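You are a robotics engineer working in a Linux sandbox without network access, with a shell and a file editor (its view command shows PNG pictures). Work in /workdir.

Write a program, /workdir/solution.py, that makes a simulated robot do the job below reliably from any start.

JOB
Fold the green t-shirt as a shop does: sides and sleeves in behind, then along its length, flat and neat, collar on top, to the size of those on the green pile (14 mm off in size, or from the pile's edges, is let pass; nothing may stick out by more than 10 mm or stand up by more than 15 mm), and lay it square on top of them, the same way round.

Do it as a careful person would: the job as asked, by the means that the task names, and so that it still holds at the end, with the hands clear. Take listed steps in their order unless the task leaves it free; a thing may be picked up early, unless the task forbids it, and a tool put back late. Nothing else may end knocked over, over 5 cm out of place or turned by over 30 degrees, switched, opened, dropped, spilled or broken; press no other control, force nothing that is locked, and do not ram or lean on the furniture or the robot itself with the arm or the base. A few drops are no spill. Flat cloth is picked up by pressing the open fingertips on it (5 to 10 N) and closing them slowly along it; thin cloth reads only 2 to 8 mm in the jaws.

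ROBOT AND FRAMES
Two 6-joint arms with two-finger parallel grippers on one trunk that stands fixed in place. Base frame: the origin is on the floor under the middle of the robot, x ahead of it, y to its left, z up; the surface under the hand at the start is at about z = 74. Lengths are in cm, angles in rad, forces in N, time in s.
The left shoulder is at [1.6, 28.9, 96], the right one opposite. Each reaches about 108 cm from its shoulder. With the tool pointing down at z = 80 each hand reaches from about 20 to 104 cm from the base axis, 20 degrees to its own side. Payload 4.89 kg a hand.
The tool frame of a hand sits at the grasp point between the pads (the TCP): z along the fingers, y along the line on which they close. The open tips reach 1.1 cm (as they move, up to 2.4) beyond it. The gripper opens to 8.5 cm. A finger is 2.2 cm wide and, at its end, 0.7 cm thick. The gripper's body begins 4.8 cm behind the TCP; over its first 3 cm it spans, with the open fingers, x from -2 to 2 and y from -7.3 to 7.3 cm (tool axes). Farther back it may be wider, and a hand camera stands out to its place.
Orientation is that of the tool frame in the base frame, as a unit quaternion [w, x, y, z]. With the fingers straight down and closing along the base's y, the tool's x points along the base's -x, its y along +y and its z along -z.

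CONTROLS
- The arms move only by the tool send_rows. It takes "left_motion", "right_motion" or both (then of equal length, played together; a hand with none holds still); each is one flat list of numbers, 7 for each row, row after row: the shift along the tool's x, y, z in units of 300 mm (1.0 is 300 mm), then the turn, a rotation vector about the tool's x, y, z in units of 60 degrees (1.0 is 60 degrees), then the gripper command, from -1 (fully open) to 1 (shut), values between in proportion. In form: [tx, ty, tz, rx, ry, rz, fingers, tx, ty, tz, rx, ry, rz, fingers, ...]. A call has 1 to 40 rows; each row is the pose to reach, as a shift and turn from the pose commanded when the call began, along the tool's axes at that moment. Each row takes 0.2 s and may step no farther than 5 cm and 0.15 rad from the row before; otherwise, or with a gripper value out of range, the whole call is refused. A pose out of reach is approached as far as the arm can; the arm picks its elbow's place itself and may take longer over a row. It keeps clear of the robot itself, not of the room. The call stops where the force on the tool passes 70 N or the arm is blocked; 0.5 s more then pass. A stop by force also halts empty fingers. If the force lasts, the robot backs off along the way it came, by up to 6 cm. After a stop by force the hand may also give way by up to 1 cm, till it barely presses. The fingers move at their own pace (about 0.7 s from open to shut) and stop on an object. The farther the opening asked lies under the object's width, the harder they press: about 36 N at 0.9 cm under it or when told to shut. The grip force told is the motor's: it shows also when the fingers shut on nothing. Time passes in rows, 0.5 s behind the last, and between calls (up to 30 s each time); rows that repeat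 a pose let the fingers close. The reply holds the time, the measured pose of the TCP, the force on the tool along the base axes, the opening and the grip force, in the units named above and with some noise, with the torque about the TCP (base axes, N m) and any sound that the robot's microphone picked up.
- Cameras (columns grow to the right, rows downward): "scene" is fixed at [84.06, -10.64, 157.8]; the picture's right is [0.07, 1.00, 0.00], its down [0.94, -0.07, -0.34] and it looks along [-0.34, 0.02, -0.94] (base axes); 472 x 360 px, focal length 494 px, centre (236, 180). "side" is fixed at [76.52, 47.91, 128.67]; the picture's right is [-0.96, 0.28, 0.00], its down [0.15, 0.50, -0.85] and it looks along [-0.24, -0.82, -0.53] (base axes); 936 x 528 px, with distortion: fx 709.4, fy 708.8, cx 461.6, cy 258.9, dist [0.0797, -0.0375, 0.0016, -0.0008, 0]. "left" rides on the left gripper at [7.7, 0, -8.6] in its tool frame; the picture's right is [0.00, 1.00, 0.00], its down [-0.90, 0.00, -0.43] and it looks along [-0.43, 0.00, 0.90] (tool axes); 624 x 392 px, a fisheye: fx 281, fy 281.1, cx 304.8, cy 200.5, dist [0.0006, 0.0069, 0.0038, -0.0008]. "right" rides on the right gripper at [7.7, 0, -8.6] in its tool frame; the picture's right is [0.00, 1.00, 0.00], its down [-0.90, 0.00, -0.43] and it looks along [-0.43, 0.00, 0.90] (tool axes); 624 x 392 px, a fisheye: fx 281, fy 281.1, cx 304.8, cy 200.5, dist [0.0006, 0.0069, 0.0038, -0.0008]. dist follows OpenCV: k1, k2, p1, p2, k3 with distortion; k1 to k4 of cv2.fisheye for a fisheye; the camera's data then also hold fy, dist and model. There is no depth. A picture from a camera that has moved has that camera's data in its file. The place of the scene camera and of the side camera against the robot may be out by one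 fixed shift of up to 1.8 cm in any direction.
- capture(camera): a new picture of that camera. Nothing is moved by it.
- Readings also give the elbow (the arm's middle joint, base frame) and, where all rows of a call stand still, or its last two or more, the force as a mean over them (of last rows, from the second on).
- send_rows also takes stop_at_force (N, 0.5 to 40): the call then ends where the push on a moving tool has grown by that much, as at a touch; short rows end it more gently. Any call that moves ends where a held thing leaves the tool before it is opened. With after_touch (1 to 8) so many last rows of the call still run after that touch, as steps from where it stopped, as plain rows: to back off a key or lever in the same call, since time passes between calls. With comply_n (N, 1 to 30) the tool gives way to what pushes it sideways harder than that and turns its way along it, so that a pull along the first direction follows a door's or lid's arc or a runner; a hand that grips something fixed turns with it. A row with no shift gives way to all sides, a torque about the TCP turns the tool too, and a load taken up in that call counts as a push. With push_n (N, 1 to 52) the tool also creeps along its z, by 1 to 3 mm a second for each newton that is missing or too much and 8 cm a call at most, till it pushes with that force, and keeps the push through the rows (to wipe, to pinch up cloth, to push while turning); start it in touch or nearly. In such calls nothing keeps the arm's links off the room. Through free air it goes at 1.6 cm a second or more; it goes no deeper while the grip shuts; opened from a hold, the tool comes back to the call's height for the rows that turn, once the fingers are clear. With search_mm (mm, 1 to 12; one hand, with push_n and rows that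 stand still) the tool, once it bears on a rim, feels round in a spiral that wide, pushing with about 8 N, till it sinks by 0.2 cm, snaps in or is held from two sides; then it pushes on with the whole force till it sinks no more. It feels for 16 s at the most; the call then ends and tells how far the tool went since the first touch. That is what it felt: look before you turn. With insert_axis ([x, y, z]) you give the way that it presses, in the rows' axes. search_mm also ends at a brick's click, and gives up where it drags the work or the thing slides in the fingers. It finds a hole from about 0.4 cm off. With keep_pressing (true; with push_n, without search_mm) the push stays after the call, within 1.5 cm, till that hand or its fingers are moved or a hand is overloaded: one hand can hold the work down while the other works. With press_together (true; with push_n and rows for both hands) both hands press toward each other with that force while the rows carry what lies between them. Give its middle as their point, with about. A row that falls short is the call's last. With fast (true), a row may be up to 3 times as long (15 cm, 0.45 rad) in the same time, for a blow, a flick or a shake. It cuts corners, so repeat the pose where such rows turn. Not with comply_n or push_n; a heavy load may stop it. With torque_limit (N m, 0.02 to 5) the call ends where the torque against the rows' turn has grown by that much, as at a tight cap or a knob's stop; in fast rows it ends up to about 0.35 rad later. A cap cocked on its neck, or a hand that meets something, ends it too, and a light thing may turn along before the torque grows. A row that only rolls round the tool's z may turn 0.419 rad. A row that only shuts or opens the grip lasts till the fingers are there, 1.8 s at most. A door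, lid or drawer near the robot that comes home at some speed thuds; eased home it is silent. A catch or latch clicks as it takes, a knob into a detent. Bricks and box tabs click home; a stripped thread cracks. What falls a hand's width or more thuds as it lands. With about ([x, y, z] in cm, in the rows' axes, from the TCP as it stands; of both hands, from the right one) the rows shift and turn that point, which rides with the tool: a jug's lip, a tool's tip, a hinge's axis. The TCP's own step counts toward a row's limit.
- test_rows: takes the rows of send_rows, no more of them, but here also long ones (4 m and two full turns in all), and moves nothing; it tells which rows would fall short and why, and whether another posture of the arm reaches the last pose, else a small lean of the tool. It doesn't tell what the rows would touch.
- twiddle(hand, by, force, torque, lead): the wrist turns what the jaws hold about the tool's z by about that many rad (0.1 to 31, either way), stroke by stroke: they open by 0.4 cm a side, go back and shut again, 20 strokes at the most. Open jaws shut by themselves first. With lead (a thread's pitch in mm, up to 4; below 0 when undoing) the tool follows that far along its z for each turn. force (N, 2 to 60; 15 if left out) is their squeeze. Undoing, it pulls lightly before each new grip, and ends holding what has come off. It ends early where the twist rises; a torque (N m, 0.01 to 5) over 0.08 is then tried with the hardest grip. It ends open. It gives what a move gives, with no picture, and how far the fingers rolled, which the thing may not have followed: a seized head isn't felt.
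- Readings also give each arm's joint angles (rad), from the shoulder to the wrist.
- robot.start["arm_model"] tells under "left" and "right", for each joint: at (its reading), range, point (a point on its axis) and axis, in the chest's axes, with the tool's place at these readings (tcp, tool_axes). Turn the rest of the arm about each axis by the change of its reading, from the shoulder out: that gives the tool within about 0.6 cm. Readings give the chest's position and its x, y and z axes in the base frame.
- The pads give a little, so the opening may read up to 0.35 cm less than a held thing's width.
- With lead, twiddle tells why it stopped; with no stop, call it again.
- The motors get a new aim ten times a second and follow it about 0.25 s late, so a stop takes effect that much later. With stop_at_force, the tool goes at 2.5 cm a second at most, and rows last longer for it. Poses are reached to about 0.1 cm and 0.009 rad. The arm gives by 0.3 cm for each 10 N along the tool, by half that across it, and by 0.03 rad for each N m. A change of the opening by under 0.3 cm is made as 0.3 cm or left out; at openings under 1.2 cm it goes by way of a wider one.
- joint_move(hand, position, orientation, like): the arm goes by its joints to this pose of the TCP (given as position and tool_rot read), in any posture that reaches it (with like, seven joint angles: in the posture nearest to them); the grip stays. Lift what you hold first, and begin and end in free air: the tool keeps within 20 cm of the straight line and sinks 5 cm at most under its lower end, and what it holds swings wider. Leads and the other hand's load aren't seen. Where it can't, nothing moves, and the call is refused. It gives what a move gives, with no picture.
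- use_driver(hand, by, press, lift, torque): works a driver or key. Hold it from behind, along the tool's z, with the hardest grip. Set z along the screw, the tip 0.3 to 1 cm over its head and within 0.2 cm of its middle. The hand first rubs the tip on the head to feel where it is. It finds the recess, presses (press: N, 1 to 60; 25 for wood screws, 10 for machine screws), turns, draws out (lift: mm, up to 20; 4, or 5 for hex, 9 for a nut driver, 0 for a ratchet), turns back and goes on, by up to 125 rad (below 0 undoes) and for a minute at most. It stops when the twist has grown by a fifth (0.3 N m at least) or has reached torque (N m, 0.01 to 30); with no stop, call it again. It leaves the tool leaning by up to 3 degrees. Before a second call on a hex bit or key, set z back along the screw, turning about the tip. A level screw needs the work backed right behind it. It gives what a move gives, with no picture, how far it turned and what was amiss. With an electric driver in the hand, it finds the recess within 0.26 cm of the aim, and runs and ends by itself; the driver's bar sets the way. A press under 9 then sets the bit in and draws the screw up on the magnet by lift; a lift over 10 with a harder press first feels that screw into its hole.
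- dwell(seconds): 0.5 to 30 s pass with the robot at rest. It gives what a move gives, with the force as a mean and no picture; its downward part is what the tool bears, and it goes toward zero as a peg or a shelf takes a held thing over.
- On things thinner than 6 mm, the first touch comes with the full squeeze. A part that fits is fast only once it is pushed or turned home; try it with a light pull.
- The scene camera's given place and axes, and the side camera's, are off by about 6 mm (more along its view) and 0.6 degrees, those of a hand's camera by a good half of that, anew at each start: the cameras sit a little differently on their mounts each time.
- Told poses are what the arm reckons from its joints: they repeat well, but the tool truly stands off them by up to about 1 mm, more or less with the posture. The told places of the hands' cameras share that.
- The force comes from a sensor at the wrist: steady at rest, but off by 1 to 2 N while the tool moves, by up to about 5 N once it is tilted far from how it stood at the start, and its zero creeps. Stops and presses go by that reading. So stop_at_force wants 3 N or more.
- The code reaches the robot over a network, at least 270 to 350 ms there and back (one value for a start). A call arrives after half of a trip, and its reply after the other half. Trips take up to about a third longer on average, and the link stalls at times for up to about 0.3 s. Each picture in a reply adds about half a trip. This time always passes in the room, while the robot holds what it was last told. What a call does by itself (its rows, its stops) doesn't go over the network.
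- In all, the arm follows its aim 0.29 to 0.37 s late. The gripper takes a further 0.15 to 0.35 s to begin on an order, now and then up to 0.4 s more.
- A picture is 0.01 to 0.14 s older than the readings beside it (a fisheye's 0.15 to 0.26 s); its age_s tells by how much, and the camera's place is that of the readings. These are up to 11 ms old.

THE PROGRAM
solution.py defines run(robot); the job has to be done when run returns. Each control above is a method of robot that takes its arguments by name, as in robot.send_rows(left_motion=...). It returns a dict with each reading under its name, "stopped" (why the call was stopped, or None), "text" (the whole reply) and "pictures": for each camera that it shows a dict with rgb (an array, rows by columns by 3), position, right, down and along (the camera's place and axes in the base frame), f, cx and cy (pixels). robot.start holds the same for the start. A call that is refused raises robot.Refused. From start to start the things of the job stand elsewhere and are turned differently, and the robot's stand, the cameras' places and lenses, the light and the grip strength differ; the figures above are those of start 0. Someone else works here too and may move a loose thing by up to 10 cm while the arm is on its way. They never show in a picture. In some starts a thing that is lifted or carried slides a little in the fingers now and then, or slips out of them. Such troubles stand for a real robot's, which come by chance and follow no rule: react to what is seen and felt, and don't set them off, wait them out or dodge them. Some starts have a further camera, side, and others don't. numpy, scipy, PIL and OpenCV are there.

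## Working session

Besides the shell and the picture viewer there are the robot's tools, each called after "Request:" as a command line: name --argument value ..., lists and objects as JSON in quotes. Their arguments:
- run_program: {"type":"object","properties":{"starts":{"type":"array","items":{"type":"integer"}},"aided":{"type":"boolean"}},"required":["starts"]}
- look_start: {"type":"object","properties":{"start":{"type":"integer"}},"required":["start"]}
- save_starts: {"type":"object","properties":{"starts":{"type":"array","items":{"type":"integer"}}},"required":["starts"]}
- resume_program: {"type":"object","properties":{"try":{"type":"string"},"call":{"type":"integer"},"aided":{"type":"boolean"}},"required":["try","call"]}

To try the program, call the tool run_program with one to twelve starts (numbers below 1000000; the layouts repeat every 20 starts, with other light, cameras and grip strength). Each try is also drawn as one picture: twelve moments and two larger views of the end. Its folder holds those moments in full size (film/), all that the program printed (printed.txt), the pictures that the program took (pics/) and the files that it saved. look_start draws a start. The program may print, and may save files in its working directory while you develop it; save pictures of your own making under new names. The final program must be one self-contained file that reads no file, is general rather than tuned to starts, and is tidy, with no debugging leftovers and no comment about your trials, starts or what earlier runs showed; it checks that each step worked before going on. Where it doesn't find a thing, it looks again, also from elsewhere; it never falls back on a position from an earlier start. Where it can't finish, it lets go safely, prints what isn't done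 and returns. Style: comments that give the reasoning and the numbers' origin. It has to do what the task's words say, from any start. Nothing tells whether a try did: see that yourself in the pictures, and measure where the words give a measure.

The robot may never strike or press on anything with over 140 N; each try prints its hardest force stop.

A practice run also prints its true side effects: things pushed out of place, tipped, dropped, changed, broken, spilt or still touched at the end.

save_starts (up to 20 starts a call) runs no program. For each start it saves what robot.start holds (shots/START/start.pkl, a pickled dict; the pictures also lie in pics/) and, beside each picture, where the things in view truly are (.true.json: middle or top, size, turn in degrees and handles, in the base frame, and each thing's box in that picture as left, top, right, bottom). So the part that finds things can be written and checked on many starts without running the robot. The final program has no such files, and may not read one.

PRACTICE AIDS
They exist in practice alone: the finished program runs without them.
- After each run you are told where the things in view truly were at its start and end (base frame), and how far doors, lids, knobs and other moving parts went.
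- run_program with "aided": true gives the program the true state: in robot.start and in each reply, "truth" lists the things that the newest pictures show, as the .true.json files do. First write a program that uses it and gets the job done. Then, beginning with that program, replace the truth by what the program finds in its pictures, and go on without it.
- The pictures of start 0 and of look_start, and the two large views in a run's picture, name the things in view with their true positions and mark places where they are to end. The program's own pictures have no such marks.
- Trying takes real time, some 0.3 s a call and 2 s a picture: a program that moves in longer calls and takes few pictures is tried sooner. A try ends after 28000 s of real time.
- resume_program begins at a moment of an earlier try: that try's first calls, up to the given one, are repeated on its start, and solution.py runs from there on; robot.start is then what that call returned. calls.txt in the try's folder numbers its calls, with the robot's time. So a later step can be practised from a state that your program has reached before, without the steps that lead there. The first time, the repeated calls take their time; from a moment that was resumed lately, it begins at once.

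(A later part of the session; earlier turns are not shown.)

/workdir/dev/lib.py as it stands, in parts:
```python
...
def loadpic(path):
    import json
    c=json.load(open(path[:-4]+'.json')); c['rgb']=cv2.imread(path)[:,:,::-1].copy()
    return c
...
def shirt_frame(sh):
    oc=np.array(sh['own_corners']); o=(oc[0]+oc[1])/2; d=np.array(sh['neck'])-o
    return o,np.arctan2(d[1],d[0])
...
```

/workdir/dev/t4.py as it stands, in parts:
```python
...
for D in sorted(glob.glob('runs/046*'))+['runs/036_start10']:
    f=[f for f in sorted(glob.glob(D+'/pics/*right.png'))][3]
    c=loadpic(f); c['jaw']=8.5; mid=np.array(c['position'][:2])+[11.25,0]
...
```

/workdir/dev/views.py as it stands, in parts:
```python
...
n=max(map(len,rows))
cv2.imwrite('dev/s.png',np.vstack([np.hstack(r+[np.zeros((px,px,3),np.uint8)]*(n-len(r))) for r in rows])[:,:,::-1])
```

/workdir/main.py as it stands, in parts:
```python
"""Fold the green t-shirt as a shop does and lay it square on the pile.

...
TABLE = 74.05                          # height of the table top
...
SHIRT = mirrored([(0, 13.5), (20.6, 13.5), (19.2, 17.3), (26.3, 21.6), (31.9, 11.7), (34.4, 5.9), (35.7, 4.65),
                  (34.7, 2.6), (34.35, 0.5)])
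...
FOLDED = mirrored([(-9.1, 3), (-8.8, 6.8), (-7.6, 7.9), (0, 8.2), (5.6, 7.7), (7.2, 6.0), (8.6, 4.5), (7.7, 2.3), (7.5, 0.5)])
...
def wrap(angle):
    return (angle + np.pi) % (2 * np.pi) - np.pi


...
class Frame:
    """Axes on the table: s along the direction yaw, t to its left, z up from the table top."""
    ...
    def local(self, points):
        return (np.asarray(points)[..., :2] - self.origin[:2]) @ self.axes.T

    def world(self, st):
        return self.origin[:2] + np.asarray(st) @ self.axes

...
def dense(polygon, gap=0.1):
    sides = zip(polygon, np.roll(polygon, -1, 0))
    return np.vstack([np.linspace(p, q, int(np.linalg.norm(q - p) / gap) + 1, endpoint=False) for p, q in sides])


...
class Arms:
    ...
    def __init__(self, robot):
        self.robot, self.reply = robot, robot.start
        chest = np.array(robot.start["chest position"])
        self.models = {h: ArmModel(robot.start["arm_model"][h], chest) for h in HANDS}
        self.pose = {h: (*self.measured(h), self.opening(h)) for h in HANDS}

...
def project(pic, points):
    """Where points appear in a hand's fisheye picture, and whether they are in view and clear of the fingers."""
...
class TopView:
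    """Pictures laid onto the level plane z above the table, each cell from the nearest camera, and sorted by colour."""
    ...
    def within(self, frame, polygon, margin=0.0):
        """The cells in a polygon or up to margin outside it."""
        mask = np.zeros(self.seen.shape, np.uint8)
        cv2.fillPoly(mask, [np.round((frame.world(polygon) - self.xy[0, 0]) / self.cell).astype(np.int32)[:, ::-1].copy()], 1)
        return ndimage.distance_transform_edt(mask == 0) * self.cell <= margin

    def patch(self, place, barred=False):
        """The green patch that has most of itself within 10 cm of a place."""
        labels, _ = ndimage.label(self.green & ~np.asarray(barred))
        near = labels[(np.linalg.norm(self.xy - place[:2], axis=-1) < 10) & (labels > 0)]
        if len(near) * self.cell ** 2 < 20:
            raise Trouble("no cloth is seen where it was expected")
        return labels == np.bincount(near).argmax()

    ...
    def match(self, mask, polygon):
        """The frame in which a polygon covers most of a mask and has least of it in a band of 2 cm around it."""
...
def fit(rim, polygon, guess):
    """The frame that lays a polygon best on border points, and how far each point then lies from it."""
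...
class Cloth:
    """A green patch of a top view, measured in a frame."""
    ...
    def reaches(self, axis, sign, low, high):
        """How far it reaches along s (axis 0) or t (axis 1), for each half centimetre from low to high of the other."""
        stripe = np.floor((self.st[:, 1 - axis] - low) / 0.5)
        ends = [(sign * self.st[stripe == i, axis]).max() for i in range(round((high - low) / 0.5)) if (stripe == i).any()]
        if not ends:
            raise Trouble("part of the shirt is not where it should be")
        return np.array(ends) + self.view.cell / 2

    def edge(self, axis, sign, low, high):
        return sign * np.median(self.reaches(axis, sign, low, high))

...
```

```bash
cd /workdir; cat > dev/t5.py <<'P'
import sys,glob,json,time; sys.path.insert(0,'.'); sys.path.insert(0,'dev')
import main as M, numpy as np, cv2
from main import *
from lib import loadpic
KEYS=("right","down","along")
def corrected(pic,p):
    axes=np.array([pic[k] for k in KEYS])
    return {**pic,"position":pic["position"]+p[:3]@axes,**dict(zip(KEYS,Rotation.from_rotvec(p[3:]).as_matrix()@axes))}
def calibrate(pics,shirt,free):
    rays=[]
    for pic in pics:
        view=TopView([pic],shirt(18,0),(26,28),0.2,0.125)
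        rim=view.rim(ndimage.binary_dilation(view.green&view.within(shirt,SHIRT,2)))
        rim=rim[(np.linalg.norm(rim-pic["position"][:2],axis=1)<0.9*(pic["position"][2]-TABLE))][::4]
        rays.append((np.c_[rim,np.full(len(rim),TABLE+0.2)]-pic["position"])@np.array([pic[k] for k in KEYS]).T)
    tree=cKDTree(dense(SHIRT,0.03))
    def gaps(p):
        out=[p[:3]/0.3*0.3,p[3:6]/0.006*0.3,[p[9]*(3 if free else 1e4)]]
        for pic,ray in zip(pics,rays):
            c=corrected(pic,p[:6]); d=ray@np.array([c[k] for k in KEYS])
            P=c["position"]+d*((TABLE+0.2-c["position"][2])/d[:,2:])
            out.append(tree.query(Frame(*p[6:9]).local(P)*(1+p[9]))[0])
        return np.concatenate(out)
    r=least_squares(gaps,np.r_[np.zeros(6),shirt.origin[:2],shirt.yaw,0],loss="soft_l1",f_scale=0.3,x_scale=[1,1,1,.02,.02,.02,1,1,.05,.03],max_nfev=60)
    return r.x,np.median(r.fun),[len(x) for x in rays]
if __name__=="__main__":
  for D in sorted(glob.glob('runs/047*')):
    fs=sorted(glob.glob(D+'/pics/*right.png'))[1:]
    if len(fs)<7: continue
    pics=[{**loadpic(f),'jaw':8.5} for f in fs]
    for c in pics: c['position']=np.array(c['position'])
    st=int(D.split('start')[1])%20
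    T=[t for t in json.load(open(glob.glob(f'shots/{st}/pics/000_scene.true.json')[0]))['things'] if t['name']=='green t-shirt'][0]
    P=np.array(T['own_corners']+[T['neck']])
    v=TopView(pics[:2],(60,-5),(42,58),0.3,0.25); sh,_=fit(v.rim(v.green),SHIRT,v.match(v.green,SHIRT))
    def check(c,tag):
        v=TopView([c],sh(18,0),(26,28),0.2,0.1); m=ndimage.binary_dilation(v.patch(sh(18,0))&v.within(sh,SHIRT,2)); fr,g=fit(v.rim(m),SHIRT,sh); k=Cloth(v,m,fr)
        L=fr.local(P); print('  ',tag,'t off %.2f s off %.2f yaw %.2f'%(L[:,1].mean(),L[:,0].mean(),np.degrees(np.arctan2(L[4,1]-L[:2,1].mean(),34))),'size %.2f %.2f'%(k.edge(1,1,3,16)-k.edge(1,-1,3,16),np.mean([k.reaches(0,1,a,a+4).max() for a in(-6.5,2.5)])-k.edge(0,-1,-8,8)))
    print(D); check(pics[6],'raw ')
    for free in (0,1):
        t0=time.time(); x,med,n=calibrate(pics[:4],sh,free); print('  ',np.round(x[:3],2),np.round(np.degrees(x[3:6]),2),'scale %.3f med %.2f'%(x[9],med),n,'%.1fs'%(time.time()-t0)); check(corrected(pics[6],x[:6]),'free' if free else 'fix ')
P
python3 dev/t5.py
```

```text
runs/047_start20
   raw  t off -0.11 s off 17.43 yaw 0.14 size 26.57 34.93
   [-0.32 -0.05 -0.79] [ 0.02 -0.25 -0.08] scale 0.000 med 0.12 [290, 767, 623, 638] 0.4s
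   fix  t off 0.08 s off 17.64 yaw -0.07 size 26.97 35.49
   [-0.32 -0.08 -0.45] [-0.02 -0.27 -0.07] scale 0.010 med 0.11 [290, 767, 623, 638] 0.3s
   free t off -0.00 s off 17.62 yaw -0.04 size 26.79 35.26
runs/047_start29
   raw  t off 0.49 s off 17.69 yaw -0.84 size 27.14 35.65
   [ 0.3  -0.1   0.29] [ 0.01 -0.03 -0.56] scale 0.000 med 0.12 [380, 657, 592, 594] 0.3s
   fix  t off 0.12 s off 17.68 yaw -0.39 size 26.96 35.40
   [ 0.3  -0.11  0.34] [ 0.02 -0.04 -0.55] scale 0.002 med 0.11 [380, 657, 592, 594] 0.3s
   free t off 0.13 s off 17.68 yaw -0.40 size 26.92 35.38
runs/047_start34
   raw  t off 0.99 s off 18.15 yaw 0.14 size 26.81 35.12
   [ 0.02  0.06 -0.15] [ 0.39 -0.76  0.01] scale 0.000 med 0.11 [398, 638, 615, 591] 0.3s
   fix  t off 0.15 s off 17.73 yaw -0.04 size 26.94 35.39
   [ 0.02  0.06 -0.14] [ 0.4  -0.76  0.01] scale 0.000 med 0.11 [398, 638, 615, 591] 0.3s
   free t off 0.30 s off 17.73 yaw -0.03 size 26.93 35.38
runs/047_start36
   raw  t off 0.61 s off 17.88 yaw 0.00 size 26.66 34.96
   [ 0.07 -0.25 -0.47] [ 0.57 -0.38  0.1 ] scale 0.000 med 0.12 [433, 588, 612, 589] 0.4s
   fix  t off 0.15 s off 17.70 yaw -0.21 size 26.88 35.36
   [ 0.07 -0.29 -0.37] [ 0.6  -0.37  0.1 ] scale 0.003 med 0.12 [433, 588, 612, 589] 0.3s
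   free t off -0.03 s off 17.70 yaw 0.04 size 26.81 35.29
runs/047_start45
   raw  t off -0.06 s off 18.23 yaw 0.15 size 26.94 35.37
   [-0.12  0.19  0.12] [ 0.3  -0.03  0.09] scale 0.000 med 0.11 [513, 527, 614, 577] 0.3s
   fix  t off -0.02 s off 17.72 yaw 0.05 size 26.94 35.41
   [-0.12  0.19  0.13] [ 0.3  -0.03  0.1 ] scale 0.000 med 0.11 [513, 527, 614, 577] 0.3s
   free t off -0.02 s off 17.72 yaw 0.09 size 26.93 35.44
```

```bash
cd /workdir
cat > dev/t6.py <<'P'
from t5 import *
rows=[[],[]]
for D in sorted(glob.glob('runs/047*')):
    fs=sorted(glob.glob(D+'/pics/*right.png'))[1:]
    if len(fs)<7: continue
    pics=[{**loadpic(f),'jaw':8.5} for f in fs]
    for c in pics: c['position']=np.array(c['position'])
    st=int(D.split('start')[1])%20
    T=sorted([t for t in json.load(open(f'shots/{st}/pics/000_scene.true.json'))['things']+json.load(open(f'shots/{st}/pics/000_right.true.json'))['things'] if t['name'].startswith('folded')],key=lambda t:-t['centre'][2])
    tf=Frame(*T[0]['centre'][:2],np.radians(T[0]['yaw']+90))
    v=TopView(pics[:2],(60,-5),(42,58),0.3,0.25); sh,_=fit(v.rim(v.green),SHIRT,v.match(v.green,SHIRT))
    x=calibrate(pics[:4],sh,0)[0]
    for i,c in enumerate(pics[4:6]):
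        c=corrected(c,x[:6]); v=TopView([c],tf.origin,(24,24),3.2); m=ndimage.binary_dilation(v.patch(tf.origin))
        tem=fit(v.rim(m),FOLDED,tf)[0]
        k=Cloth(v,m,tf); pr=tf.local(v.xy[v.print&m])
        print(st,i,'templ',np.round(tf.local(tem.origin),2),'%.1f'%np.degrees(wrap(tem.yaw-tf.yaw)),'edges L %.2f R %.2f fold %.2f neck %.2f'%(k.edge(1,1,-4,4),k.edge(1,-1,-4,4),k.edge(0,-1,-4,4),k.edge(0,1,-2,2)),'print',pr.mean(0).round(2),'low',np.round(tf.local(np.array(T[-1]['centre'])),1))
        g=np.linspace(11,-11,360); S,Tt=np.meshgrid(g,g,indexing='ij'); W=np.dstack([tf.world(np.dstack([S,Tt])),np.full(S.shape,TABLE+3.2)])
        u,vv,_=project(c,W); im=cv2.remap(c['rgb'],u,vv,cv2.INTER_CUBIC); im=(255*(im/255)**0.6).astype(np.uint8)
        px=lambda p:np.round((11-np.array(p)[:,::-1])*360/22).astype(np.int32)
        cv2.polylines(im,[px([(8.9,8.15),(8.9,-8.15),(-8.9,-8.15),(-8.9,8.15)])],True,(255,0,0)); cv2.polylines(im,[px(FOLDED)],True,(255,255,0)); rows[i].append(im)
cv2.imwrite('dev/s.png',np.vstack([np.hstack(r) for r in rows])[:,:,::-1])
P
python3 dev/t6.py
```

```text
0 0 templ [ 0.34 -0.09] 1.7 edges L 8.01 R -7.86 fold -8.76 neck 7.75 print [-3.03  0.66] low [-0.3 -0. ]
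0 1 templ [0.37 0.16] -2.0 edges L 7.90 R -7.97 fold -8.60 neck 7.70 print [-2.84  0.52] low [-0.3 -0. ]
9 0 templ [ 0.35 -0.16] 1.3 edges L 7.83 R -7.99 fold -8.76 neck 7.74 print [-2.69  0.53] low [-0.5  0.4]
9 1 templ [0.68 0.26] -1.6 edges L 7.65 R -7.94 fold -8.56 neck 7.32 print [-2.48  0.37] low [-0.5  0.4]
14 0 templ [ 0.25 -0.27] 2.2 edges L 7.83 R -7.97 fold -8.86 neck 7.68 print [-2.84  0.56] low [-0.3 -0.1]
14 1 templ [0.42 0.24] -2.8 edges L 7.81 R -7.91 fold -8.63 neck 7.60 print [-2.81  0.61] low [-0.3 -0.1]
16 0 templ [0.32 0.14] -3.0 edges L 7.87 R -7.98 fold -8.82 neck 7.64 print [-2.57  0.5 ] low [-0.2  0.8]
16 1 templ [ 0.41 -0.06] -1.3 edges L 7.75 R -8.03 fold -8.66 neck 7.59 print [-2.37  0.33] low [-0.2  0.8]
5 0 templ [ 0.35 -0.05] 0.9 edges L 8.00 R -7.88 fold -8.73 neck 7.73 print [-2.82  0.61] low [-0.1  0.9]
5 1 templ [0.52 0.17] -3.5 edges L 7.82 R -7.94 fold -8.57 neck 7.64 print [-2.77  0.37] low [-0.1  0.9]
```

View /workdir/dev/s.png

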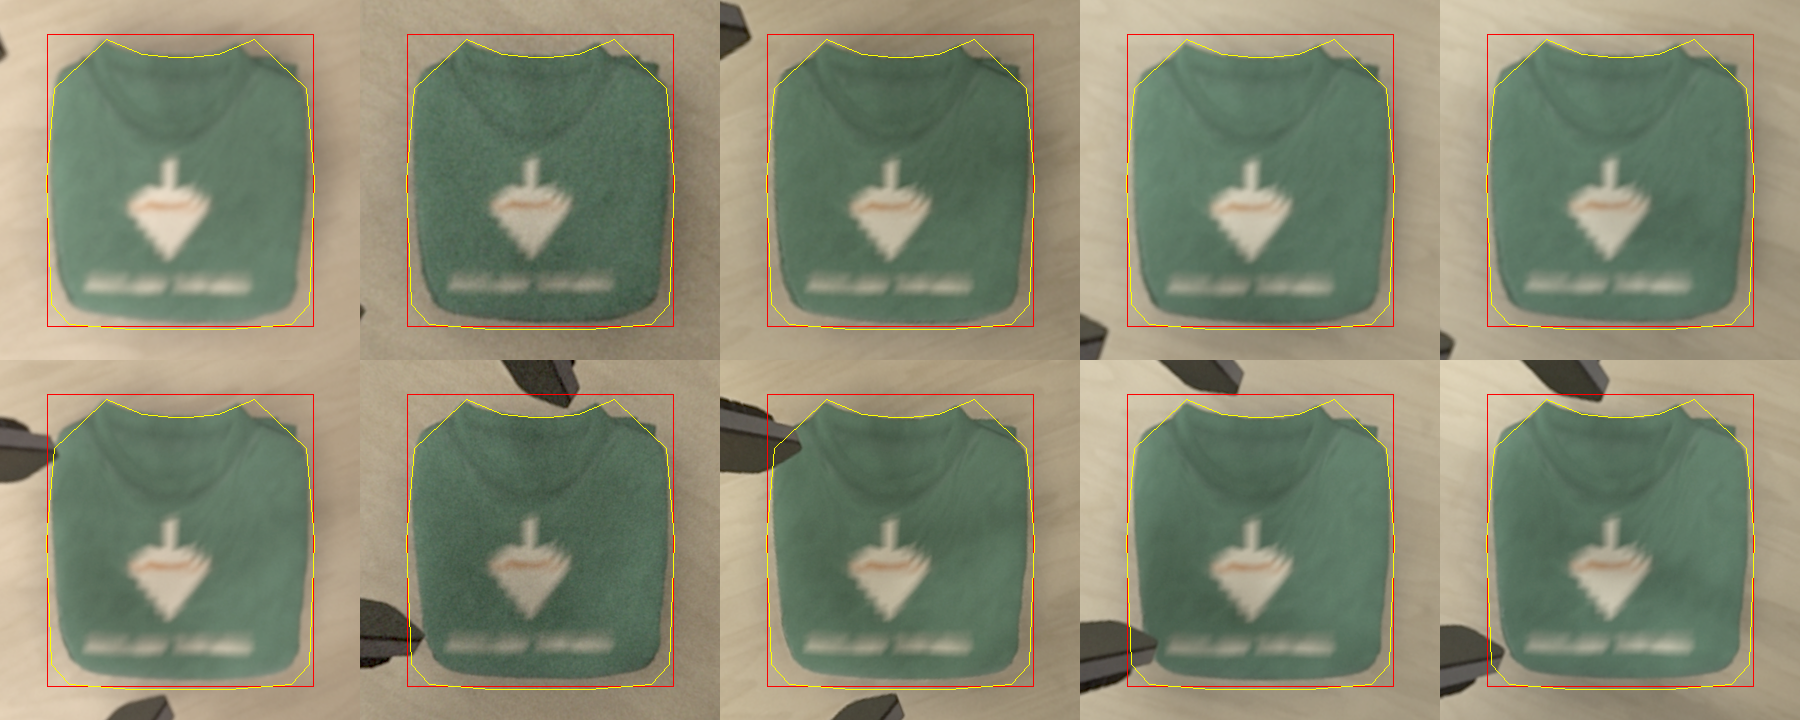

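```bash
cd /workdir; ls; wc -l main.py
```

```text
__pycache__
core.py
dev
main.py
pics
runs
shots
solution.py
start0
733 main.py
```

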